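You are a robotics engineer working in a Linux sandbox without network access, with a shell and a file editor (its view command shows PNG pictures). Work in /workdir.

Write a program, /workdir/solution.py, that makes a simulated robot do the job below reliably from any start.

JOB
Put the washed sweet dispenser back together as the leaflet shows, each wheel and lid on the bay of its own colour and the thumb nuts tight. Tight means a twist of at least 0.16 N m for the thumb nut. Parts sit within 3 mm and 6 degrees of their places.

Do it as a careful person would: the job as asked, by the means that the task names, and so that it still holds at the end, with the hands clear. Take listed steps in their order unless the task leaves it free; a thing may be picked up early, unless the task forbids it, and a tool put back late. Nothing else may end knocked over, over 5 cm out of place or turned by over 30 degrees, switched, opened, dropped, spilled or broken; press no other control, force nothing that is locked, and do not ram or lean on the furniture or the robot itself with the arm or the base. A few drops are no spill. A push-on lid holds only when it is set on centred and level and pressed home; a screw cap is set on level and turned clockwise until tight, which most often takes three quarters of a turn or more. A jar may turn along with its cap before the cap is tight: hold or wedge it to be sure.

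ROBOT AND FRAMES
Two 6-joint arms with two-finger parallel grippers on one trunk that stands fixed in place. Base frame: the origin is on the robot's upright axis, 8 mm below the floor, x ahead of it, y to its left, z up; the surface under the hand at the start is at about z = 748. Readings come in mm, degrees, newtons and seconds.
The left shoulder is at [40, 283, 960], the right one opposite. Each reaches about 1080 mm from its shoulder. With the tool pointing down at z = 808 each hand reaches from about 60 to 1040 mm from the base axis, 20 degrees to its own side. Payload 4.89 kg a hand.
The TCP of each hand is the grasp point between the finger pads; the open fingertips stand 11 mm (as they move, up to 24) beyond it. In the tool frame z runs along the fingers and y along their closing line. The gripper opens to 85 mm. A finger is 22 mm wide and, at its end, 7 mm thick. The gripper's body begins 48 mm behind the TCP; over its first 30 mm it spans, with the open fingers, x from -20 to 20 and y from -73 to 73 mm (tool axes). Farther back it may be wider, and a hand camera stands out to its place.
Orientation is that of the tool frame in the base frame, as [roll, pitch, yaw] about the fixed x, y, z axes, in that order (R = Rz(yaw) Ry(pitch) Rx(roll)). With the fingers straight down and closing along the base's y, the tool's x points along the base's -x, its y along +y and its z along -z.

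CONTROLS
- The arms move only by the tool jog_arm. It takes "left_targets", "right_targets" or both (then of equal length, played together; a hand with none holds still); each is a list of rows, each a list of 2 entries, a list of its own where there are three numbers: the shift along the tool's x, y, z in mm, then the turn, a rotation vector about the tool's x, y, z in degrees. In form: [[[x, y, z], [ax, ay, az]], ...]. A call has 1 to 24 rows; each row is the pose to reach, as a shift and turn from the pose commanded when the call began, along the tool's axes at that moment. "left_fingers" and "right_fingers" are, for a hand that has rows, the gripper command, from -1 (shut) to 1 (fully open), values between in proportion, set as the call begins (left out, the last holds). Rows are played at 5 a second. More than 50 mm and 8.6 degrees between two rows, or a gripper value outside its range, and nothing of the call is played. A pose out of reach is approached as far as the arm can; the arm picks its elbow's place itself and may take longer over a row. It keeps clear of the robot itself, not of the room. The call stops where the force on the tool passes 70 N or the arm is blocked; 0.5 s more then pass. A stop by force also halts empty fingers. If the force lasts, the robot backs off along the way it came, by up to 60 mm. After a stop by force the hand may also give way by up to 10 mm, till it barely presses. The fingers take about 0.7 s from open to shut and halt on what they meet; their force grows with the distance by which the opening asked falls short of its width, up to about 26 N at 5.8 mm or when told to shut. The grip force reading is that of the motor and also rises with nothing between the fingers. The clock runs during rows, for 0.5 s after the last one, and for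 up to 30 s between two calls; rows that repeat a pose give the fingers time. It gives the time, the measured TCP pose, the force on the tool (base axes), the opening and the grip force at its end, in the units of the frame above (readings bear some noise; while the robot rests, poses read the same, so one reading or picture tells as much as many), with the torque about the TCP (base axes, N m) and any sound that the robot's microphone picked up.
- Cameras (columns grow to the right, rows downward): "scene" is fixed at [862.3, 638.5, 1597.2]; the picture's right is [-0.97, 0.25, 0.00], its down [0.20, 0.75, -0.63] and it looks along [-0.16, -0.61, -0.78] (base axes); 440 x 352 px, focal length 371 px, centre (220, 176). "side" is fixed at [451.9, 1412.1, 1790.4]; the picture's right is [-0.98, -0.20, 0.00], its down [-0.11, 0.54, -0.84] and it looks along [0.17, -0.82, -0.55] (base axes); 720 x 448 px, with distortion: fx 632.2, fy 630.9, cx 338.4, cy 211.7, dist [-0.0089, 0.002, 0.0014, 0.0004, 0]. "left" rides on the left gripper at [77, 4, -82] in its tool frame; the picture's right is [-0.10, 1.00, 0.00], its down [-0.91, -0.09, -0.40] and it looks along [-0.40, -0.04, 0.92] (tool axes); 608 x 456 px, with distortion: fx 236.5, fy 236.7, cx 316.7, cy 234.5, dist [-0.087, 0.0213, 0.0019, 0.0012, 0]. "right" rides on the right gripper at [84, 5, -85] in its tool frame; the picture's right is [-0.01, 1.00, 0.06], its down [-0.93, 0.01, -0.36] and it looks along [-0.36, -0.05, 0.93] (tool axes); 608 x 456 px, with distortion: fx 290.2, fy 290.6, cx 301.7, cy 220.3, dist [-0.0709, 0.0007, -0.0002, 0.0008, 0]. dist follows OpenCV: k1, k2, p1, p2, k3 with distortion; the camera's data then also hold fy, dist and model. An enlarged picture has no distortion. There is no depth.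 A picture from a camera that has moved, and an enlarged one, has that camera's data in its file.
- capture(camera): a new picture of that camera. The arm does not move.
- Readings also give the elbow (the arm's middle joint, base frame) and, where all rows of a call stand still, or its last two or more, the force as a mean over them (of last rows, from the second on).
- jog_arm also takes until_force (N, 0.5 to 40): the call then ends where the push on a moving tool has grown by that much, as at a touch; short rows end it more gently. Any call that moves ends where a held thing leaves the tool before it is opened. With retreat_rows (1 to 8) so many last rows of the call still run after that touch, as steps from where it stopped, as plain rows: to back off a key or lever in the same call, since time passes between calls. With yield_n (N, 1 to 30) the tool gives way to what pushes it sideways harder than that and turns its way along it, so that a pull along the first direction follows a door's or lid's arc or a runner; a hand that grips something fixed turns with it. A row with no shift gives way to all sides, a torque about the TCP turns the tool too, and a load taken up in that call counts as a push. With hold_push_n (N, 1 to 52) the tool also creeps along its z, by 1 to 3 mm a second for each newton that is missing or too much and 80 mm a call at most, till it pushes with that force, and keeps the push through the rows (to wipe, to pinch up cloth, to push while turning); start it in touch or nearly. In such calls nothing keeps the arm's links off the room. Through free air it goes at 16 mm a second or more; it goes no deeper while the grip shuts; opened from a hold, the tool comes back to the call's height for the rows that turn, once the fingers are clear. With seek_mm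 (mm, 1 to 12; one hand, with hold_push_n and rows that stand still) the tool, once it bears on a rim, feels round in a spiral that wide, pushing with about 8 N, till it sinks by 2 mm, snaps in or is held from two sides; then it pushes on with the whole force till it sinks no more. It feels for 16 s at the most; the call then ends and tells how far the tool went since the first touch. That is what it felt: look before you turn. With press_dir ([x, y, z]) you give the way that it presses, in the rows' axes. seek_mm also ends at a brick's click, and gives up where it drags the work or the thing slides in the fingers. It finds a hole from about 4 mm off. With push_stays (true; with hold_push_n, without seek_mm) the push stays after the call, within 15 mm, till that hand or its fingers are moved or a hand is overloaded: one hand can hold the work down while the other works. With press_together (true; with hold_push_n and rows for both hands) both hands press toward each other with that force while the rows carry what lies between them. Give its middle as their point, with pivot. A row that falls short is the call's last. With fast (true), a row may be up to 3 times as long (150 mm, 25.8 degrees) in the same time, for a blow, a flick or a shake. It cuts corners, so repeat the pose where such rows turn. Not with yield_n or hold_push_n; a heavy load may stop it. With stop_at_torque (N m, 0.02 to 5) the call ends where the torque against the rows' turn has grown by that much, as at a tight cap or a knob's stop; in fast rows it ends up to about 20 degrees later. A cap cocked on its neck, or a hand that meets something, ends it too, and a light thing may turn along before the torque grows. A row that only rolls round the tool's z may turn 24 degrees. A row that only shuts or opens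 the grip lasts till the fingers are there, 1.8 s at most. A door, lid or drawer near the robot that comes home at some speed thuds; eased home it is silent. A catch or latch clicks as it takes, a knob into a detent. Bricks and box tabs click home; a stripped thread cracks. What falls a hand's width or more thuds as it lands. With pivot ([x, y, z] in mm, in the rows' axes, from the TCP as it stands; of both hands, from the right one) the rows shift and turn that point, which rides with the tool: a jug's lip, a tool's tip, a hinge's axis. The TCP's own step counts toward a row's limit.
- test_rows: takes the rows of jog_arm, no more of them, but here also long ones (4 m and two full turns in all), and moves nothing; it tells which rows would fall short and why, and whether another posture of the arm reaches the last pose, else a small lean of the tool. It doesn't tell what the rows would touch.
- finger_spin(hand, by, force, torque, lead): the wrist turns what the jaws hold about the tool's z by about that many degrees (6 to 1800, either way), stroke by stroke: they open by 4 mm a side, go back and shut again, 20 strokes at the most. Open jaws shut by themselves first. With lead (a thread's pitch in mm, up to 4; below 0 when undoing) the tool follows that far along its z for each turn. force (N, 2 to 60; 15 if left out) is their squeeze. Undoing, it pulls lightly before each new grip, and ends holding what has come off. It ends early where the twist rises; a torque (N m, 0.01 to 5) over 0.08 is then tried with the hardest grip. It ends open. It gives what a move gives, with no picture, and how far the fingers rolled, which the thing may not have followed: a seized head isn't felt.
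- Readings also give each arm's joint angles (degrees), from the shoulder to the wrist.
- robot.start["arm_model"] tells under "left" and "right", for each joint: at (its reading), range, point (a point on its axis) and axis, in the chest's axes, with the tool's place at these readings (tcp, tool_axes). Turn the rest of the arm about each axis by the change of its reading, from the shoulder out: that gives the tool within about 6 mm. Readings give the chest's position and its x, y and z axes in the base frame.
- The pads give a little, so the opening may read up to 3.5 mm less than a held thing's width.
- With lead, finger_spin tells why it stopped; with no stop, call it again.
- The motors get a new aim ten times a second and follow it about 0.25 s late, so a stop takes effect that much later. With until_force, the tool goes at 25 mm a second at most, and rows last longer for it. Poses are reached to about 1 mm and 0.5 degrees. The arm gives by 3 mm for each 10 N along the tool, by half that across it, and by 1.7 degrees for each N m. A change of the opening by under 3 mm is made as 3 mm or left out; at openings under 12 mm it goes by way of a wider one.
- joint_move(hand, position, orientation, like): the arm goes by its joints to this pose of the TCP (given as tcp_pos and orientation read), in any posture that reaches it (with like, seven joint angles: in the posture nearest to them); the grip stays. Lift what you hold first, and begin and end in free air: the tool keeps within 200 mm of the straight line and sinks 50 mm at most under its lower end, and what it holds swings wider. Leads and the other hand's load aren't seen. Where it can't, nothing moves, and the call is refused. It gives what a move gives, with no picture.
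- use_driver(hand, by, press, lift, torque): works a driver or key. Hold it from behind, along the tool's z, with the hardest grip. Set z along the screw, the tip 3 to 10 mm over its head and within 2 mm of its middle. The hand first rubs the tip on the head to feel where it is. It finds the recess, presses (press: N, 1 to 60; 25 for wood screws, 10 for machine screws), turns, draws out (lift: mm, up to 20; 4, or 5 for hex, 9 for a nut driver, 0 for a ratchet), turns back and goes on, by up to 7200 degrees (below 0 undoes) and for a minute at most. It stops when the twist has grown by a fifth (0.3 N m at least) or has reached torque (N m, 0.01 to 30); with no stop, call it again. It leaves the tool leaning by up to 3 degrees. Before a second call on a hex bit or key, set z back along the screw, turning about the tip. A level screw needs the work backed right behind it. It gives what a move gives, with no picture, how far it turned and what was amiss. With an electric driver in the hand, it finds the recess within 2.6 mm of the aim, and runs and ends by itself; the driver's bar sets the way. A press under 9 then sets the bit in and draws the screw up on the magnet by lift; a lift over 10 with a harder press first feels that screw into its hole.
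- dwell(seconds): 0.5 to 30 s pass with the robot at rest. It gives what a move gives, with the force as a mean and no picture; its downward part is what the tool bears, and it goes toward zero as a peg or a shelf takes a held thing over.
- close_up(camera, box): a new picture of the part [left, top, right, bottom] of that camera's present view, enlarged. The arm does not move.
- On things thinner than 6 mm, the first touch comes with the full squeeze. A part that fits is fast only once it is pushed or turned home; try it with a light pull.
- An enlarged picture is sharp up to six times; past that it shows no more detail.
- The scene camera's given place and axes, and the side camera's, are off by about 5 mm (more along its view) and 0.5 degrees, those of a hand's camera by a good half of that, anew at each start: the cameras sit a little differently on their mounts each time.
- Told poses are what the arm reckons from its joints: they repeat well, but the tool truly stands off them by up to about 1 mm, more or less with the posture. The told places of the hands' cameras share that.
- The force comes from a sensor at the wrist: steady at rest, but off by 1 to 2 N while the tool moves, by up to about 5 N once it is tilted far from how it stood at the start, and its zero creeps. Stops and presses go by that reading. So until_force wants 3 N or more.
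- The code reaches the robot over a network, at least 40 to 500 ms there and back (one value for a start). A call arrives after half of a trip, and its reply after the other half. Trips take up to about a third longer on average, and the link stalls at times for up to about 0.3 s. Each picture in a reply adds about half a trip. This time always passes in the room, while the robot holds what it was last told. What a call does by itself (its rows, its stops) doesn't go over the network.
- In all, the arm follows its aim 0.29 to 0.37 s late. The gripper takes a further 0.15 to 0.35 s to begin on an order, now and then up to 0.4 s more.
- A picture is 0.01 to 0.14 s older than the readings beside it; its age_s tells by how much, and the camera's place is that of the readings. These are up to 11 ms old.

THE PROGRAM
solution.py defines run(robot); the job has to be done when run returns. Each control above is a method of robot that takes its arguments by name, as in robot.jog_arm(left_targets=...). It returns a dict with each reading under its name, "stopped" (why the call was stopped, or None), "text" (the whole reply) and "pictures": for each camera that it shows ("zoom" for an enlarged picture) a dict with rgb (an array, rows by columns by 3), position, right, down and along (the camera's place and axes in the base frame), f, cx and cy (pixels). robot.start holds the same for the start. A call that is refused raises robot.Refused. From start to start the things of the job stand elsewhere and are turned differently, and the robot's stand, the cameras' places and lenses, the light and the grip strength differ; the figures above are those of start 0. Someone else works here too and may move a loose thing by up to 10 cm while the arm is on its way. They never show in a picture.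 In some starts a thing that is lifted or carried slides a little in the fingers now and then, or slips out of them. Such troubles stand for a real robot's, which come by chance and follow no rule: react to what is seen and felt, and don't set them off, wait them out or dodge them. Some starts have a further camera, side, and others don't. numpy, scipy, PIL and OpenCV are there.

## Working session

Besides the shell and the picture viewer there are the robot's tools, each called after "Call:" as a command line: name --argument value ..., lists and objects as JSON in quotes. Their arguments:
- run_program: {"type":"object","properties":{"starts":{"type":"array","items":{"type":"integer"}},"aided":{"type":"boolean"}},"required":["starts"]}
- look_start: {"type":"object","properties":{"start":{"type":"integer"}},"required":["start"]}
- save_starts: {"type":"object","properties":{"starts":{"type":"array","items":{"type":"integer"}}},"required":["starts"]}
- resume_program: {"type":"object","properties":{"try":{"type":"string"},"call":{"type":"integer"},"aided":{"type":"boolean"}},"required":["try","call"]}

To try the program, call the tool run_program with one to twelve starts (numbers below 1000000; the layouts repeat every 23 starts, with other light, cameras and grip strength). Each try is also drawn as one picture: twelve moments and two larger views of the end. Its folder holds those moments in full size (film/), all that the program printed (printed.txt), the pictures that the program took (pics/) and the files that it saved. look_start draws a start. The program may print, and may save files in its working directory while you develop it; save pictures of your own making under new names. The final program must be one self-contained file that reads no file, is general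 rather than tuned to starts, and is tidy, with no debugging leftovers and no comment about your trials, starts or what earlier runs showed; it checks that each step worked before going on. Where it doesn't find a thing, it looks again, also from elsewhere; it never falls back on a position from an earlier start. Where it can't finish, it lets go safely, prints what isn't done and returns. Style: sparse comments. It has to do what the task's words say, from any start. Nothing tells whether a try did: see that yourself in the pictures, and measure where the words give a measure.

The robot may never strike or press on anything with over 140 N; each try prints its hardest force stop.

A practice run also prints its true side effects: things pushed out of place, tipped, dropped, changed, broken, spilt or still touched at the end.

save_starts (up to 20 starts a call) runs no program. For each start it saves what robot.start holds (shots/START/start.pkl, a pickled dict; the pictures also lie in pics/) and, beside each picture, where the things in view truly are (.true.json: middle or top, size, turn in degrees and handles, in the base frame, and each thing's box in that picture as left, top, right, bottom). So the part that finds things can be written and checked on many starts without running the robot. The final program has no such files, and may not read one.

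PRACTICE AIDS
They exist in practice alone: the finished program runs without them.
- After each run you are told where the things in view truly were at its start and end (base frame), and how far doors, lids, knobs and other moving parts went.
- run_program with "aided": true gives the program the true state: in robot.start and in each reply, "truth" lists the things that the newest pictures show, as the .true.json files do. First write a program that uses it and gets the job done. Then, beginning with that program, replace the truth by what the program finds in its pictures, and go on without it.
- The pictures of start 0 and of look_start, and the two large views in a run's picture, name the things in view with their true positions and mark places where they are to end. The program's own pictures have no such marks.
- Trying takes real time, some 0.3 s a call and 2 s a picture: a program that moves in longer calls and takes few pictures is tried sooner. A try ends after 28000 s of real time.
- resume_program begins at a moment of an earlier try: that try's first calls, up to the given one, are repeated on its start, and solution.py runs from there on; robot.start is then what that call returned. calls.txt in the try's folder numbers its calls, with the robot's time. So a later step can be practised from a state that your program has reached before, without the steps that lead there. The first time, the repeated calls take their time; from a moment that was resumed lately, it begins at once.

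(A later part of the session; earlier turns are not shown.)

```bash
cd /workdir && ls && cat build.sh && wc -l src/*.py && cat tmp/mk_resume.py
```

```text
__pycache__
a.png
build.sh
pics
runs
shots
solution.py
src
start0
tmp
#!/bin/bash
# usage: build.sh [tail.py]
cd /workdir
if [ -n "$1" ]; then cat $(ls src/[a-y]_*.py) "$1" > solution.py; else cat src/[a-z]_*.py > solution.py; fi
python3 -m py_compile solution.py && wc -l solution.py
   151 src/a_geometry.py
   234 src/b_views.py
   232 src/c_space.py
   136 src/d_arm.py
   138 src/e_fit.py
   266 src/f_parts.py
   307 src/g_bench.py
   262 src/h_plan.py
   170 src/i_work.py
    76 src/j_nuts.py
    36 src/y_run.py
  2008 total
# usage: mk_resume.py RUNDIR CALL body.py   (body defines go(bench, robot); default: carry on with the job)
import sys,pickle,base64,subprocess,re,zlib
run,call=sys.argv[1],int(sys.argv[2])
R=pickle.load(open(f'/workdir/runs/{run}/rec.pkl','rb'))
st=[r[2] for r in R if r[0]=='start' and 'arm_model' in r[2]]
if st: st=st[0]
else:
    st=pickle.load(open(f"/workdir/shots/{run.split('start')[1]}/start.pkl",'rb'))
    st={k: ({c: {a: b for a, b in p.items() if a != 'rgb'} for c, p in v.items()} if k == 'pictures' else v) for k, v in st.items()}
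st.pop('truth',None)
rec=[r for r in R if r[0] in('move','survey') and r[1]<=call][-1]; print('state of',rec[:2])
blob=base64.b64encode(zlib.compress(pickle.dumps((st,rec[2])))).decode()
body=open(sys.argv[3]).read() if len(sys.argv)>3 else '''def go(b, robot):
    try: return assemble(b)
    except Trouble as e: print('resumed:', e)
    Bench.__init__ = lambda s, r: s.__dict__.update(b.__dict__); plain_run(robot)
'''
open('/workdir/tmp/x_resume.py','w').write(open('/workdir/tmp/x_trace.py').read()+f'''
import base64, zlib
def resumed(robot):
    st, S = pickle.loads(zlib.decompress(base64.b64decode("{blob}")))
    REC[0] = ('start', 0, st); ST['n'] = {call}
    now = robot.start; robot.start = st
    b = Bench.__new__(Bench); b.robot, b.rng = robot, np.random.default_rng(0)
    b.arms = [Arm(robot, s) for s in ('right', 'left')]
    b.parts = [Part(**p) for p in S['parts']]; b.clutter, b.colours, b.surveyed, b.busy, b.room_views = S['clutter'], S['colours'], True, None, []
    b.base, b.mat, b.leaflet = (Frame(*S[k]) for k in ('base', 'mat', 'leaflet')); b.__dict__.update(S.get('more', dict(doubts=[], inspected=set(STEPS[:5]), tight=set())))
    for a in b.arms:
        a.read(now); a.slip, a.base = S['arms'][a.side][0], Frame(*S['arms'][a.side][1])
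    b.busy = min(b.arms, key=lambda a: a.position[2]); ST['bench'] = b
    go(b, robot)
'''+body)
subprocess.run(['/workdir/build.sh','tmp/x_resume.py'])
```

```bash
cd /workdir && cat src/a_geometry.py src/b_views.py
```

```text
"""Reassembles the sweet dispenser: cups, spouts, wheels, hoppers, lids, thumb nuts.

Lengths are in mm and angles in degrees. A tool pose is (x, y, z, heading, tilt): heading is
the direction of the camera's side, and tilt leans the fingers that way about their closing line.
"""
import heapq
from contextlib import suppress
from dataclasses import dataclass, replace
from functools import cached_property, lru_cache
from itertools import combinations, permutations, product

import cv2
import numpy as np
from scipy.optimize import least_squares
from scipy.spatial.transform import Rotation

UP, UPRIGHT = np.array([0.0, 0.0, 1.0]), Rotation.identity()
COLOURS, HUES = ("red", "yellow", "green"), np.array([2.0, 52.0, 132.0])
STEPS = ("cup", "spout", "wheel", "hopper", "lid", "nut")

# The dispenser at scale 1. Its frame starts on the table under the middle ring: x to the back, y to the left.
PITCH = 90.2
PLATE_TOP, RING_TOP, RING_RADIUS = 8.9, 15.3, 26.9
BLOCK_FRONT, BLOCK_BACK, BLOCK_TOP, BLOCK_END = 39.3, 114.5, 88.1, 135.7
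RAIL_FRONT, RAIL_TOP, RAIL_SIDE = 30.7, 80.2, 21.7
ROD_X, ROD_RADIUS, ROD_TOP = 76.6, 4.1, 228.5

MAT_HALF = np.array([300.0, 360.0])
LEAFLET_HALF_WIDTH, LEAFLET_SLANT, LEAFLET_LEAN = 200.0, 283.0, Rotation.from_euler("y", 30, degrees=True)
USUAL_TABLE_Z = 745.0
HAND_PICTURE = (608, 456)


@dataclass(frozen=True)
class Kind:
    radius: float
    height: float
    width: float  # between the pads
    pad_low: float  # the pads' lowest point, above the part's foot
    bite: float  # how high the fingertips may end in a stretched grip
    seat: tuple  # x, z and yaw of its foot on the dispenser
    mouth: float  # z at which its foot meets the ring, block or rod
    proof: float  # the edge support from which it counts as seen


KINDS = {
    "cup": Kind(23.9, 36.0, 47.4, 19.0, 29.0, (0.0, PLATE_TOP, 0), RING_TOP, 0.48),
    "spout": Kind(27.0, 33.8, 22.4, 7.0, 19.0, (14.9, 52.5, 0), BLOCK_TOP, 0.55),
    "wheel": Kind(31.2, 19.1, 61.4, 2.5, 10.0, (ROD_X, 88.7, 30), ROD_TOP, 0.67),
    "hopper": Kind(30.2, 90.3, 60.4, 65.0, 78.0, (ROD_X, 107.8, 0), ROD_TOP, 0.35),
    "lid": Kind(30.7, 24.3, 61.4, 7.5, 9.0, (ROD_X, 190.9, 0), ROD_TOP, 0.73),
    "nut": Kind(16.0, 17.1, 30.8, 2.5, 9.0, (ROD_X, 215.3, 0), ROD_TOP, 0.72),
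}


class Trouble(Exception):
    """A step did not go as planned."""


class Impasse(Trouble):
    """A part can't be found or can't be taken."""


def wrap(angle, period=360.0):
    return (angle + period / 2) % period - period / 2


def unit(v):
    return v / np.maximum(np.linalg.norm(v, axis=-1, keepdims=True), 1e-9)


def level(heading):
    a = np.radians(heading)
    return np.stack([np.cos(a), np.sin(a), np.zeros_like(a)], -1)


def heading_of(v):
    return np.degrees(np.arctan2(v[..., 1], v[..., 0]))


def turned(yaw):
    ahead = level(np.asarray(yaw, float))
    return np.stack([ahead, np.cross(UP, ahead), np.broadcast_to(UP, ahead.shape)], -1)


def tip_of(lie):
    return np.degrees(np.arctan2(*lie.apply(UP)[::2]))


def grid(*axes):
    return np.stack(np.meshgrid(*axes, indexing="ij"), -1).reshape(-1, len(axes)).astype(float)


def tool_axes(pose):
    side, tilt = level(pose[..., 3]), np.radians(pose[..., 4:5])
    x = side * np.cos(tilt) + UP * np.sin(tilt)
    z = side * np.sin(tilt) - UP * np.cos(tilt)
    return np.stack([x, np.cross(z, x), z], -1)


def raised(pose, by):
    return pose + np.array([0, 0, by, 0, 0])


@dataclass
class Frame:
    origin: np.ndarray
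    yaw: float
    scale: float = 1.0

    def at(self, local):
        return self.origin + self.scale * np.asarray(local, float) @ turned(self.yaw).T

    def local(self, point):
        return (point - self.origin) @ turned(self.yaw) / self.scale


@dataclass(eq=False)
class Part:
    kind: str
    foot: np.ndarray
    yaw: float = 0.0
    colour: str = None
    score: float = 0.0
    bay: int = None
    lie: Rotation = UPRIGHT  # how it is tipped, before the yaw
    astray: bool = False  # lying anyhow, on or against something

    @property
    def axes(self):
        return turned(self.yaw) @ self.lie.as_matrix()

    @property
    def fallen(self):
        return self.astray or self.axes[2, 2] < 0.7

    def middle(self, scale):
        return self.foot + KINDS[self.kind].height * scale / 2 * self.axes[:, 2]

    def moved(self, change, scale):
        """The part after a shift and a turn (a rotation vector) about its middle."""
        axes = Rotation.from_rotvec(change[3:], degrees=True).as_matrix() @ self.axes
        yaw = self.yaw + change[5]
        part = replace(self, yaw=yaw, lie=Rotation.from_matrix(turned(yaw).T @ axes))
        return replace(part, foot=self.foot + change[:3] + self.middle(scale) - part.middle(scale))


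def bay_y(bay):
    return PITCH * (1 - bay)


# ---------------------------------------------------------------- pictures

class View:
    """A picture with its camera. slip is the camera's shift and turn against its told place."""

    def __init__(self, picture, slip=np.zeros(6), hidden=None):
        self.picture, self.hidden = picture, hidden
        self.rgb, self.grains = picture.get("rgb"), {}
        told = np.stack([picture[k] for k in ("right", "down", "along")], 1).astype(float)
        self.origin = np.asarray(picture["position"], float) + told @ slip[:3]
        self.axes = told @ Rotation.from_rotvec(slip[3:], degrees=True).as_matrix()

    @cached_property
    def smooth(self):
        return cv2.GaussianBlur(self.rgb.astype(np.float32), (0, 0), 0.7)

    def grain(self, blur):
        """At each pixel a vector at twice the edge's angle, of a length near 1 on any sharp edge."""
        blur = round(2 * blur) / 2
        if blur not in self.grains and blur:
            self.grains[blur] = cv2.GaussianBlur(self.grain(0), (0, 0), blur)
        elif blur not in self.grains:
            du, dv = cv2.Sobel(self.smooth, -1, 1, 0), cv2.Sobel(self.smooth, -1, 0, 1)
            power = (du * du + dv * dv).sum(-1)
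            shading = sum(cv2.GaussianBlur(slope, (0, 0), 2.5) ** 2 for slope in (du, dv)).sum(-1)
            weight = np.clip(2.2 - 2.8 * shading / (power + 1), 0, 1) / (power + 4 * np.median(power) + 100)
            self.grains[blur] = np.stack([du * du - dv * dv, 2 * du * dv], -1).sum(2) * weight[..., None]
        return self.grains[blur]

    def project(self, points):
        p = self.picture
        local = (points - self.origin) @ self.axes
        depth = np.maximum(local[..., 2], 0.4 * np.linalg.norm(local, axis=-1) + 1e-6)
        x, y = local[..., 0] / depth, local[..., 1] / depth
        if p.get("dist") is not None:
            k1, k2, p1, p2, k3 = p["dist"]
            r2 = x * x + y * y
            gain = 1 + r2 * (k1 + r2 * (k2 + r2 * k3))
            x, y = (x * gain + 2 * p1 * x * y + p2 * (r2 + 2 * x * x),
                    y * gain + 2 * p2 * x * y + p1 * (r2 + 2 * y * y))
        return np.stack([p["f"] * x + p["cx"], p.get("fy", p["f"]) * y + p["cy"]], -1)

    def shows(self, uv, margin=1):
        rows, cols = self.rgb.shape[:2]
        u, v = uv[..., 0], uv[..., 1]
        seen = (u >= margin) & (v >= margin) & (u < cols - 1 - margin) & (v < rows - 1 - margin)
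        if self.hidden is not None:
            seen &= self.hidden[v.astype(int).clip(0, rows - 1), u.astype(int).clip(0, cols - 1)] == 0
        return seen

    def sample(self, points):
        """Colours at a 2-D array of points, and where they are in view."""
        uv = self.project(points).astype(np.float32)
        rgb = cv2.remap(self.rgb, uv[..., 0], uv[..., 1], cv2.INTER_LINEAR, borderMode=cv2.BORDER_REPLICATE)
        return rgb.astype(np.float32), self.shows(uv)

    def hide(self, corners):
        """Marks what a convex body covers."""
        if ((corners - self.origin) @ self.axes[:, 2] > 0).all():
            hull = cv2.convexHull(self.project(corners).round().astype(np.int32))
            cv2.fillConvexPoly(self.hidden, hull, 1)
            cv2.polylines(self.hidden, [hull], True, 1, 4)

    def pixel_size(self, point):
        return np.linalg.norm(point - self.origin) / self.picture["f"]


def floor_points(frame, xs, ys, z=0.0):
    return frame.at(grid(xs, ys, [z])).reshape(len(xs), len(ys), 3)


def colourness(rgb):
    """How red, yellow and green each pixel is, from 0 to 1."""
    r, g, b = np.moveaxis(rgb, -1, 0)
    total = r + g + b + 50
    maps = (r - np.maximum(1.4 * g, b), np.minimum(r, 1.25 * g) - b - 2 * np.maximum(g - r, 0),
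            1.5 * (g - np.maximum(r, b)))
    return [np.clip(5 * m / total, 0, 1) for m in maps]


def band(reach, step, inner, outer):
    axis = np.arange(-round(reach / step), round(reach / step) + 1) * step
    r = np.hypot(*np.meshgrid(axis, axis))
    mask = ((r >= inner) & (r < outer)).astype(np.float32)
    return mask / mask.sum()


def peaks(score, reach, floor):
    crest = cv2.dilate(score, np.ones((2 * reach + 1, 2 * reach + 1), np.uint8))
    found = np.argwhere((score >= crest) & (score > floor))
    return sorted(map(tuple, found), key=lambda ij: -score[ij])


# ---------------------------------------------------------------- the room

def find_rings(view, table_z):
    """The best row of three coloured rings: its score, the dispenser's frame, the bays' colours."""
    xs, ys = np.arange(250, 1150, 2.0), np.arange(-850, 850, 2.0)
    rgb, seen = view.sample(floor_points(Frame(table_z * UP, 0.0), xs, ys, RING_TOP))
    kernel = band(40, 2, 19, 27) - 1.5 * band(40, 2, 0, 14) - band(40, 2, 31, 36)
    maps = [np.pad(np.sqrt(cv2.dilate(cv2.filter2D(m * seen, -1, kernel), None).clip(0)), 60)
            for m in colourness(rgb)]
    yaw, pitch = grid(np.arange(0, 360, 1.0), np.arange(76, 100, 1.5)).T
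    di, dj = np.round(level(yaw + 90)[:, :2].T * pitch / 2).astype(int)
    best = (0.0, None, None)
    for middle in range(3):
        left, right = (middle + 2) % 3, (middle + 1) % 3
        for i, j in peaks(maps[middle], 4, 0.2)[:40]:
            score = maps[middle][i, j] * maps[left][i + di, j + dj] * maps[right][i - di, j - dj]
            k = np.argmax(score - 1e-4 * abs(pitch - 87))
            if score[k] <= best[0]:
                continue
            frame = Frame(np.array([xs[i - 60], ys[j - 60], table_z]), yaw[k], pitch[k] / PITCH)
            best = (score[k], frame, [COLOURS[c] for c in (left, middle, right)])
    return best


def blueness(rgb):
    return (rgb[..., 2] - rgb[..., 0]) / (rgb.sum(-1) + 60)


def face_front(views, base, colours):
    """Turns the frame round unless the bare mat lies before the rings and the block behind them."""
    lead = 0.0
    for view in views:
        sides = [view.sample(floor_points(base, side * np.arange(50, 105, 5.0), np.arange(-120, 121, 5.0)))
                 for side in (-1, 1)]
        if all(seen.mean() > 0.6 for _, seen in sides):
            front, back = (np.percentile(blueness(rgb)[seen], 70) for rgb, seen in sides)
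            lead += front - back
    if lead < 0:
        return replace(base, yaw=base.yaw + 180), colours[::-1]
    return base, colours


def best_placing(score, xs, ys, stencil, yaws, window):
    """Slides and turns stencil(x, y) over a map; gives the best x, y and yaw."""
    step = xs[1] - xs[0]
    axis = np.arange(-round(480 / step), round(480 / step) + 1) * step
    offsets = grid(axis, axis, [0]).reshape(len(axis), len(axis), 3)
    allowed = window(*np.meshgrid(xs, ys, indexing="ij"))
    best = (-np.inf,)
    for yaw in yaws:
        local = offsets @ turned(yaw)
        kernel = stencil(local[..., 0], local[..., 1]).astype(np.float32)
        fit = cv2.filter2D(score, -1, kernel / abs(kernel).sum(), borderType=cv2.BORDER_CONSTANT)
        i, j = np.unravel_index(np.argmax(np.where(allowed, fit, -np.inf)), fit.shape)
        best = max(best, (fit[i, j], xs[i], ys[j], yaw))
    return best[1:]


def bare_mat(views, base, points):
    """How much each point looks like the mat, from 0 to 1, in the view where it does most; -1 where none shows it."""
    probes = floor_points(base, np.arange(-130, 260, 8.0), np.arange(-290, 291, 8.0))
    bare = np.full(points.shape[:2], -1, np.float32)
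    for view in views:
        rgb, seen = view.sample(probes)
        if seen.sum() > 150:
            rgb = rgb[seen]
            usual = np.median(rgb[blueness(rgb) >= np.percentile(blueness(rgb), 55)], 0) + 10
            rgb, seen = view.sample(points)
            ratio = (cv2.blur(rgb, (3, 3)) + 10) / usual
            cast = (1 - ratio.min(-1) / ratio.max(-1)) / max(1 - usual[0] / usual[2], 0.01)
            likeness = np.clip(1 - cast, 0, 1) * (ratio.min(-1) > 0.5)
            bare = np.maximum(bare, np.where(seen, likeness, -1))
    return bare


def find_mat(views, base):
    """Its back edge is left out, since the leaflet hides it."""
    frame = replace(base, scale=1.0)
    xs, ys = np.arange(-450, 700, 6.0), np.arange(-620, 620, 6.0)
    bare = bare_mat(views, base, floor_points(frame, xs, ys))

    def border(x, y):
        out = np.maximum(-x - MAT_HALF[0], abs(y) - MAT_HALF[1])
        return -np.sign(out) * (abs(out) < 40) * (x < 200)

    x, y, yaw = best_placing((bare.clip(0.5, 0.9) - 0.7) * (bare >= 0), xs, ys, border, np.arange(-40, 40.1, 1.0),
                             lambda x, y: np.hypot(x - 110, y) < 170)
    return Frame(frame.at([x, y, 0]), base.yaw + yaw)


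def find_leaflet(views, mat):
    """The middle of the leaflet's foot, where the mat ends and white paper begins."""
    xs, ys = np.arange(-20, 380, 3.0), np.arange(-380, 380, 3.0)
    points = floor_points(mat, xs, ys)
    votes, count = np.zeros(points.shape[:2], np.float32), np.zeros(points.shape[:2], np.float32)
    for view in views:
        rgb, seen = view.sample(points)
        if mat.local(view.origin)[0] < 330 and seen.mean() > 0.1:
            red = rgb[..., 0]
            votes += seen * np.clip(red / max(np.percentile(red[seen], 97), 110), 0.45, 0.8)
            count += seen

    def foot(x, y):
        return np.sign(x) * (abs(x) < 15) * (abs(y) < LEAFLET_HALF_WIDTH)

    score = np.where(count > 0, votes / np.maximum(count, 1) - 0.55, 0).astype(np.float32)
    x, y, yaw = best_placing(score, xs, ys, foot, np.arange(-24, 24.1, 1.0), lambda x, y: (x > 70) & (x < 300) & (abs(y) < 160))
    leaflet = Frame(mat.at([x, y, 0]), mat.yaw + yaw)

    across = np.arange(-400, 400, 4.0)
    board = leaflet.at(LEAFLET_LEAN.apply(grid(np.arange(10, LEAFLET_SLANT - 20, 6.0), across, [-5])[:, ::-1])).reshape(-1, len(across), 3)
    rise = np.zeros(len(across))
    for view in views:
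        rgb, seen = view.sample(board)
        if leaflet.local(view.origin) @ LEAFLET_LEAN.apply([-1, 0, 0]) > 120 and seen.mean() > 0.1:
            paper = rgb[..., 0] / max(np.percentile(rgb[..., 0][seen], 95), 110)
            rise[3:-3] += ((paper[:, 6:] - paper[:, :-6]).clip(-0.3, 0.3) * (seen[:, 6:] & seen[:, :-6])).mean(0)
    widths = (across[None] - across[:, None]) / (2 * LEAFLET_HALF_WIDTH)
    fit = np.where((widths > 0.9) & (widths < 1.3), rise[:, None] - rise[None], -np.inf)
    right, left = np.unravel_index(np.argmax(fit), fit.shape)
    return fit_leaflet(views, Frame(leaflet.at([0, (across[left] + across[right]) / 2, 0]), leaflet.yaw, widths[right, left]))


def find_clutter(views, mat, parts):
    """Boxes in the mat's frame round what stands on the next table, and round what no view showed of it."""
    xs, ys = np.arange(-298, 300, 4.0), np.arange(MAT_HALF[1] + 10, 600, 4.0)
    points = floor_points(mat, xs, ys)
    bare = np.zeros(points.shape[:2], bool)
    for view in views:
        rgb, seen = view.sample(points)
        if seen.mean() > 0.05:
            ratio = (rgb + 10) / (np.median(rgb[seen], 0) + 10)
            bare |= seen & (ratio.min(-1) > 0.85 * ratio.max(-1)) & (ratio.min(-1) > 0.5)
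    for part in parts:
        bare |= np.linalg.norm(points - part.foot, axis=-1) < KINDS[part.kind].radius + 8
    taken = cv2.morphologyEx(np.uint8(~bare), cv2.MORPH_OPEN, np.ones((3, 3), np.uint8), borderValue=0)
    taken[:, -1] = 1
    return [((strip[0] - 6, ys[np.argmax(cells.any(0))] - 12, 0), (strip[-1] + 6, 1500, 70))
            for strip, cells in zip(np.split(xs, 25), np.split(taken, 25))]
```

```bash
cd /workdir && cat src/c_space.py src/d_arm.py
```

```text
# ---------------------------------------------------------------- arm and room models

UPPER_ARM, FOREARM, WRIST_OFFSET, WRIST_LINK, TOOL_LENGTH = 425.0, 392.0, 134.0, 100.0, 242.0
PAD_SLACK = 5.0  # the pads may come this much nearer to things than the rest of the hand
TIGHT, ROOMY, FAR, ARMS_APART = 6.0, 14.0, 40.0, 68.0


def fingertip(width):
    """How far the pads reach beyond the TCP."""
    return float(np.interp(width, [0, 20, 30, 47, 60, 73, 85], [24.5, 24.6, 24.2, 22.3, 19.7, 16.0, 11.0]))


def beads(start, end, radius, count, xs=(0.0,)):
    line = np.linspace(start, end, count)
    return np.concatenate([np.c_[line + [x, 0, 0], np.full(count, radius)] for x in xs])


class ArmModel:
    """Kinematics of one arm, and its shape as spheres (x, y, z, radius)."""

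    def __init__(self, side, shoulder, camera_middle):
        self.sign = 1.0 if side == "right" else -1.0
        self.shoulder, self.caution = shoulder, 0.0
        ring = np.c_[28 * level(np.arange(0, 360, 30.0))[:, :2], np.full(12, -105.0), np.full(12, 11.0)]
        self.body = np.concatenate([
            ring, beads([0, 0, -138], [0, 0, -262], 42, 6),
            beads([0, -16, -58], [0, 16, -58], 10, 4, (-10, 10)), beads([0, -31, -82], [0, 31, -82], 12, 5, (-9, 9)),
            beads([-51, -9, -88], [-51, 9, -88], 7, 3), beads([-46, 0, -98], [-46, 0, -112], 16, 2),
            beads([45, 0, -121], [65, 0, -112], 10, 3), beads(camera_middle - [0, 9, 0], camera_middle + [0, 9, 0], 19, 3)])

    @staticmethod
    def fingers(width, opening, slack=PAD_SLACK):
        """Spheres in the tool frame for fingers that move between width and opening."""
        tip, half = fingertip(width), opening / 2
        knuckle = fingertip(opening) - 50
        finger = np.concatenate([
            beads([0, half + 3.5, tip - 3.5], [0, half + 3.5, tip - 34], 3.5 - slack, 5, (-7.5, 0, 7.5)),
            beads([0, half + 7, tip - 13], [0, half + 7, tip - 44], 7 - slack, 5),
            beads([0, half + 20, knuckle], [0, 52 + opening / 7, knuckle - 48], 9, 6, (-6, 6)),
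            beads([0, half + 8, knuckle + 3], [0, 14, -80], 7, 5, (-12, 12))])
        return np.concatenate([finger, finger * [1, -1, 1, 1]])

    def hand(self, width, opening):
        return np.concatenate([self.body, self.fingers(width, opening)])

    def solve(self, poses):
        """For each pose: its leeway to the joints' limits, the swing, elbow and roll angles, the links' spheres."""
        axes = tool_axes(poses)
        x, z = axes[..., 0], axes[..., 2]
        wrist = poses[:, :3] - TOOL_LENGTH * z - self.shoulder
        span = np.hypot(wrist[:, 0], wrist[:, 1])
        swing = heading_of(wrist) - self.sign * np.degrees(np.arcsin(np.minimum(WRIST_OFFSET / span, 1)))
        out = level(swing)
        inward = self.sign * np.cross(UP, out)
        link = unit(self.sign * np.cross(z, inward))
        knuckle = wrist - WRIST_LINK * link
        far, high = (knuckle * out).sum(1), knuckle[:, 2]
        cosine = (far ** 2 + high ** 2 - UPPER_ARM ** 2 - FOREARM ** 2) / (2 * UPPER_ARM * FOREARM)
        bend = np.arccos(cosine.clip(-1, 1))
        lift = np.arctan2(far, high) - np.arctan2(FOREARM * np.sin(bend), UPPER_ARM + FOREARM * np.cos(bend))
        roll = np.degrees(np.arctan2((np.cross(x, link) * z).sum(1), -(link * x).sum(1)))
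        elbow = UPPER_ARM * (out * np.sin(lift)[:, None] + UP * np.cos(lift)[:, None])
        bend, lift = np.degrees(bend), np.degrees(lift)
        stretch = UPPER_ARM + FOREARM - np.hypot(far, high)
        leeway = 4 * np.min([stretch, 147 - bend, 173 - abs(roll), lift + 34, 100 - abs(swing), far - 150,
                             92 - 100 * abs((z * inward).sum(1))], 0)
        near = knuckle - 127 * inward
        segments = [(138 * inward + 0.3 * elbow, 138 * inward + elbow, 62, 7), (elbow + 140 * inward, elbow + 25 * inward, 62, 3),
                    (elbow + 7 * inward, near, 67, 14), (near, knuckle, 46, 6), (knuckle, wrist, 46, 5)]
        segments += [(cap, cap, 54, 1) for cap in (near - 22 * inward, knuckle - 22 * link, wrist - 22 * z)]
        spheres = [np.c_[a + (b - a) * t + self.shoulder, np.full(len(poses), radius + self.caution)]
                   for a, b, radius, count in segments for t in np.linspace(0, 1, count)]
        return leeway, swing, bend, roll, np.stack(spheres, 1)

    def unwound(self, pose):
        """The pose with the heading that the wrist reaches without passing its stop."""
        swing = self.solve(pose[None])[1][0]
        return np.r_[pose[:3], swing + (pose[3] - swing) % 360, pose[4]]

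    def winding(self, point, headings):
        swing = self.solve(np.r_[point, 0, 0][None])[1][0]
        return swing + (headings - swing) % 360

    @staticmethod
    def placed(poses, spheres):
        centres = poses[:, None, :3] + spheres[:, :3] @ tool_axes(poses).transpose(0, 2, 1)
        return np.concatenate([centres, np.broadcast_to(spheres[:, 3:], centres.shape[:2] + (1,))], -1)


class Obstacles:
    """A floor, shapes given by their distance functions, and the other arm's spheres."""

    def __init__(self, floor):
        self.floor, self.shapes, self.balls = floor, [], None

    def post(self, top, radius):
        def distance(points):
            x, y, z = np.moveaxis(points - np.float32(top), -1, 0)
            return np.sqrt(np.maximum(np.sqrt(x * x + y * y) - float(radius), 0) ** 2 + np.maximum(z, 0) ** 2)

        self.shapes.append(distance)

    def box(self, frame, low, high, lie=UPRIGHT):
        axes = np.float32(turned(frame.yaw) @ lie.as_matrix())
        low, high = frame.scale * np.array(low), frame.scale * np.array(high)
        middle, half = np.float32(frame.origin + axes @ (low + high) / 2), np.float32((high - low) / 2)

        def distance(points):
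            out = np.maximum(abs((points - middle) @ axes) - half, 0)
            return np.sqrt(np.einsum("...i,...i", out, out))

        self.shapes.append(distance)

    def gaps(self, spheres):
        """Clearance of each set of spheres (rows) from each obstacle (columns), up to FAR."""
        spheres = spheres.astype(np.float32)
        centres, radii = spheres[..., :3], spheres[..., 3]
        middles = centres.mean(1)
        bounds = (np.linalg.norm(centres - middles[:, None], axis=-1) + radii).max(1)
        gaps = np.full((len(spheres), len(self.shapes) + 2), FAR)
        gaps[:, 0] = (centres[..., 2] - self.floor - radii).min(1)
        for column, distance in enumerate(self.shapes, 2):
            near = distance(middles) < bounds + FAR
            if near.any():
                away = distance(centres[near])
                gaps[near, column] = (away - radii[near] - 9 * (away == 0)).min(1)
        big = spheres[:, spheres[0, :, 3] > 15]
        if self.balls is not None and big.size:
            apart = np.linalg.norm(big[:, :, None, :3] - self.balls[:, :3].astype(np.float32), axis=-1)
            gaps[:, 1] = (apart - big[:, :, None, 3] - self.balls[:, 3]).min((1, 2))
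        return gaps


def survey_poses(model, obstacles, poses, hand):
    """Clearances of poses from the floor, each obstacle, the arm itself and the end of its reach; the elbow and roll angles."""
    leeway, _, bend, roll, links = model.solve(poses)
    gaps = np.full((len(poses), len(obstacles.shapes) + 4), -99.0)
    ok = leeway > -20
    if ok.any():
        held, links = model.placed(poses[ok], hand), links[ok]
        big = held[:, (hand[:, 3] > 15) & (hand[:, 2] > -150)]
        own = np.linalg.norm(big[:, :, None, :3] - links[:, None, :24, :3], axis=-1) - big[:, :, None, 3] - links[:, None, :24, 3]
        gaps[ok] = np.c_[np.minimum(obstacles.gaps(links), obstacles.gaps(held)), own.min((1, 2)) + 6, leeway[ok]]
    return gaps, bend, roll


def pose_costs(model, obstacles, poses, hand, rise=0.0, least=TIGHT):
    """How awkward each pose is, with a straight rise above it; inf where it can't be taken."""
    cost = np.zeros(len(poses))
    for height in {0.0, rise}:
        alive = np.isfinite(cost)
        if alive.any():
            gaps, bend, roll = survey_poses(model, obstacles, raised(poses[alive], height), hand)
            more = ((np.maximum(least + 12 - gaps, 0) ** 2).sum(1) / 40 + np.maximum(32 - bend, 0) ** 2 / 90
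                    + np.maximum(abs(roll) - 150, 0) / 20)
            cost[alive] += np.where(gaps.min(1) >= least, more, np.inf)
    return cost


def pose_gap(a, b):
    """Roughly how far the hand's parts travel between two poses."""
    d = a - b
    return np.linalg.norm(d[..., :3], axis=-1) + 2.5 * np.hypot(d[..., 3], d[..., 4])


class Router:
    """Finds a free way between two poses, as legs: each a row of poses with their clearances."""

    def __init__(self, model, obstacles, hand, start, goal):
        self.model, self.obstacles, self.hand = model, obstacles, hand
        self.ends = [model.unwound(start), model.unwound(goal)]
        self.end_gaps = survey_poses(model, obstacles, np.array(self.ends), hand)[0]

    def probe(self, a, b):
        """The leg from a to b, and how many of its poses are free; near its ends the way may be as narrow as they are."""
        poses = np.linspace(a, b, int(pose_gap(a, b) / 8) + 2)
        gaps = survey_poses(self.model, self.obstacles, poses, self.hand)[0]
        needed = np.minimum(*(gap + 0.12 * pose_gap(poses, end)[:, None] for end, gap in zip(self.ends, self.end_gaps)))
        free = (gaps >= np.minimum(needed, ROOMY) - 1).all(1)
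        return (poses, gaps[:, 1:].min(1)), np.argmin(np.r_[free, False])

    def shortest(self, stops):
        nodes = np.array(self.ends + stops)
        lengths = pose_gap(nodes[:, None], nodes[None]) + 15
        queue, done = [(0.0, 0.0, 0, 0)], {}
        while queue and 1 not in done:
            _, so_far, node, before = heapq.heappop(queue)
            if node not in done:
                leg, free = self.probe(nodes[before], nodes[node])
                if free == len(leg[0]):
                    done[node] = done[before] + [leg] if node else []
                    for other in set(range(len(nodes))) - set(done):
                        total = so_far + lengths[node, other]
                        heapq.heappush(queue, (total + lengths[other, 1], total, other, node))
        return done.get(1)

    def explore(self, rng, allowed):
        """Stops along a way, from two random trees that grow toward each other."""
        start, goal = self.ends
        trees = [[[start]], [[goal]]]
        heights = min(start[2], goal[2]), max(start[2], goal[2], self.obstacles.floor + 300) + 40
        for turn in range(500):
            spread = np.array([60, 60, 0, 20, 5]) * (1 + turn / 200)
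            target = start + np.clip(rng.uniform(-0.3, 1.3), 0, 1) * (goal - start) + spread * rng.normal(size=5)
            target[2], target[4] = rng.uniform(*heights), target[4] * min(rng.uniform(0, 2), 1)
            for second, tree in enumerate(trees[::(-1) ** turn] if allowed(target) or turn > 250 else ()):
                branch = min(tree, key=lambda branch: pose_gap(branch[-1], target))
                (poses, _), free = self.probe(branch[-1], target)
                if free < min(5, len(poses)):
                    break
                target = poses[-1 if free == len(poses) else free - 3]
                tree.append(branch + [target])
                if second and free == len(poses):
                    way = np.array(trees[0][-1] + trees[1][-1][-2::-1])
                    return list(way[1:-1]) + list((way[1:] + way[:-1]) / 2)
        return []

    def route(self, rng, allowed):
        if (self.end_gaps[1, 1:] < 0).any():
            raise Trouble("there is no room for the arm")
        stops = [raised(end, up) + back * np.r_[unit(self.model.shoulder[:2] - end[:2]), 0, 0, 0] for end in self.ends
                 for up, back in ((50, 0), (120, 0), (220, 0), (70, 50), (160, 90), (260, 160))]
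        stops += [np.r_[stop[:4], 15 * np.sign(stop[4])] for stop in stops if abs(stop[4]) > 28 and stop[2] > self.obstacles.floor + 200]
        stops = list(filter(allowed, stops))
        legs = self.shortest(stops)
        for _ in range(2):
            legs = legs or self.shortest(stops + self.explore(rng, allowed))
        if not legs:
            raise Trouble("there is no free way for the arm")
        return legs


# ---------------------------------------------------------------- moving an arm

class Arm:
    def __init__(self, robot, side):
        self.robot, self.side = robot, side
        self.read(robot.start)
        picture = robot.start["pictures"][side]
        self.lens = {key: value for key, value in picture.items() if key != "rgb"}
        self.mount = {key: self.axes.T @ picture[key] for key in ("right", "down", "along")}
        self.eye = self.axes.T @ (picture["position"] - self.position)
        shoulder = robot.start["chest position"] + np.array(robot.start["arm_model"][side]["point"][0])
        self.model = ArmModel(side, shoulder, self.eye - 13.5 * self.mount["along"])
        self.slip, self.base = np.zeros(6), None
        self.grasp, self.held_width, self.clear_z = None, 0.0, USUAL_TABLE_Z + 345

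    def read(self, reply):
        self.position, angles, self.force, self.torque, self.width = (
            np.array(reply[f"{self.side}_{name}"], float)[()]
            for name in ("tcp_pos", "orientation", "contact_force", "wrist_torque", "width"))
        self.axes = Rotation.from_euler("xyz", angles, degrees=True).as_matrix()
        tilt = np.degrees(np.arctan2(self.axes[2, 0], -self.axes[2, 2]))
        self.pose = np.r_[self.position, heading_of(self.axes[:, 1]) + 90, tilt]
        mishaps = [words for words in ("out of reach", "leant on something") if words in reply.get("text", "")]
        self.stopped = reply.get("stopped") or ", ".join(mishaps)
        if "leant on something" in mishaps:
            print(f"The {self.side} arm has touched something and will keep farther off.")
            self.model.caution += 4
        if "left the tool" in self.stopped:
            self.grasp = None

    def hold(self, part):
        """Notes where the part sits in the tool frame."""
        self.grasp = replace(part, foot=(part.foot - self.position) @ self.axes, yaw=0.0,
                             lie=Rotation.from_matrix(self.axes.T @ part.axes))
        self.held_width = self.width

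    def held(self):
        axes = self.axes @ self.grasp.axes
        yaw = heading_of(axes[:, 0])
        return replace(self.grasp, foot=self.position + self.axes @ self.grasp.foot, yaw=yaw,
                       lie=Rotation.from_matrix(turned(yaw).T @ axes))

    def shape(self):
        hand = self.model.hand(self.width, self.width)
        if self.grasp is None:
            return hand
        load = outline_points(self.grasp, self.base.scale)
        return np.concatenate([hand, np.c_[load, np.zeros(len(load))]])

    def spheres(self, pose):
        return np.concatenate([self.model.solve(pose[None])[4][0], self.model.placed(pose[None], self.shape())[0]])

    def play(self, poses, opening=None, **options):
        """Runs through the poses; true if nothing stopped the arm."""
        if opening is not None:
            options[f"{self.side}_fingers"] = float(np.clip(opening / 42.5 - 1, -1, 1))
        for first in range(0, len(poses), 24):
            batch = np.array(poses[first:first + 24])
            shifts = (batch[:, :3] - self.position) @ self.axes
            turns = Rotation.from_matrix(self.axes.T @ tool_axes(batch)).as_rotvec(degrees=True)
            options[f"{self.side}_targets"] = np.stack([shifts, turns], 1).round(3).tolist()
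            self.read(self.robot.jog_arm(**options))
            if self.stopped:
                return False
        return True

    def line(self, *goals, step=20.0, rest=0, **options):
        rows = [np.r_[self.position, goals[0][3] + wrap(self.pose[3] - goals[0][3]), self.pose[4]]]
        for goal in goals:
            way = goal - rows[-1]
            count = int(max(np.linalg.norm(way[:3]) / step, np.hypot(*way[3:]) / min(7.0, step / 3))) + 1
            rows.extend(np.linspace(rows[-1], goal, count + 1)[1:])
        return self.play(rows[1:] + rows[-1:] * rest, **options)

    def rise(self):
        """Goes straight up to the height at which the last journey ended."""
        if self.clear_z - self.position[2] > 3:
            self.line(raised(self.pose, self.clear_z - self.position[2]), step=15)

    def settle(self, goal, within=0.3):
        for _ in range(3):
            if np.linalg.norm(self.position - goal[:3]) > within or np.hypot(*wrap(self.pose[3:] - goal[3:])) > within:
                self.line(goal, step=10.0, rest=2)

    def follow(self, legs, opening=None):
        """Travels a planned way, slowly at its corners and near things."""
        rows = []
        for poses, gaps in legs:
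            length = max(np.linalg.norm((poses[-1] - poses[0])[:3]), 6 * np.hypot(*(poses[-1] - poses[0])[3:]), 1.0)
            done = 0.0
            while done < length:
                ahead = gaps[int(done / length * (len(gaps) - 1)):][:6]
                done += min(32.0, 10 + max(ahead.min(), 0), 20 + 0.6 * done, 14 + 0.5 * (length - done))
                rows.append(poses[0] + (poses[-1] - poses[0]) * min(done / length, 1))
            rows.append(poses[-1])
        if not self.play(rows + rows[-1:], opening):
            raise Trouble(f"the {self.side} arm was stopped: {self.stopped}")

    def fingers(self, opening):
        self.play([self.pose] * 4, opening)
        for _ in range(4):
            before = self.width
            if abs(before - opening) < 2:
                break
            self.play([self.pose])
            if abs(self.width - before) < 0.5:
                break

    def view(self):
        """What the hand's camera would see from here."""
        axes = {key: self.axes @ axis for key, axis in self.mount.items()}
        return View(dict(self.lens, position=self.position + self.axes @ self.eye, **axes), self.slip)

    def zoom(self, point, radius):
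        """An enlarged picture of the ball round a point."""
        view = self.view()
        half = self.lens["f"] * radius / ((point - view.origin) @ view.axes[:, 2])
        size = np.minimum(np.array([4 / 3, 1]) * max(half, 38), np.array(HAND_PICTURE) / 2)
        middle = np.clip(view.project(point), size, HAND_PICTURE - size)
        box = np.r_[middle - size, middle + size].round().astype(int).tolist()
        view = View(self.robot.close_up(camera=self.side, box=box)["pictures"]["zoom"], self.slip)
        view.hidden = np.zeros(view.rgb.shape[:2], np.uint8)
        for *centre, size in self.model.placed(self.pose[None], self.model.fingers(self.width, self.width, 0))[0]:
            pixel = view.project(np.array(centre)).round().astype(int).tolist()
            cv2.circle(view.hidden, pixel, int(1.2 * (size + 1) / view.pixel_size(centre)), 1, -1)
        return view

    def aimed(self, point, distance, stances):
        """Poses at the given headings and tilts from which the camera sees the point past the fingers."""
        poses = np.c_[np.zeros((len(stances), 3)), stances]
        sight = unit(self.mount["along"] - 0.16 * self.mount["down"])
        axes = tool_axes(poses)
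        poses[:, :3] = point - axes @ (self.eye + distance * sight)
        return poses, axes @ sight
```

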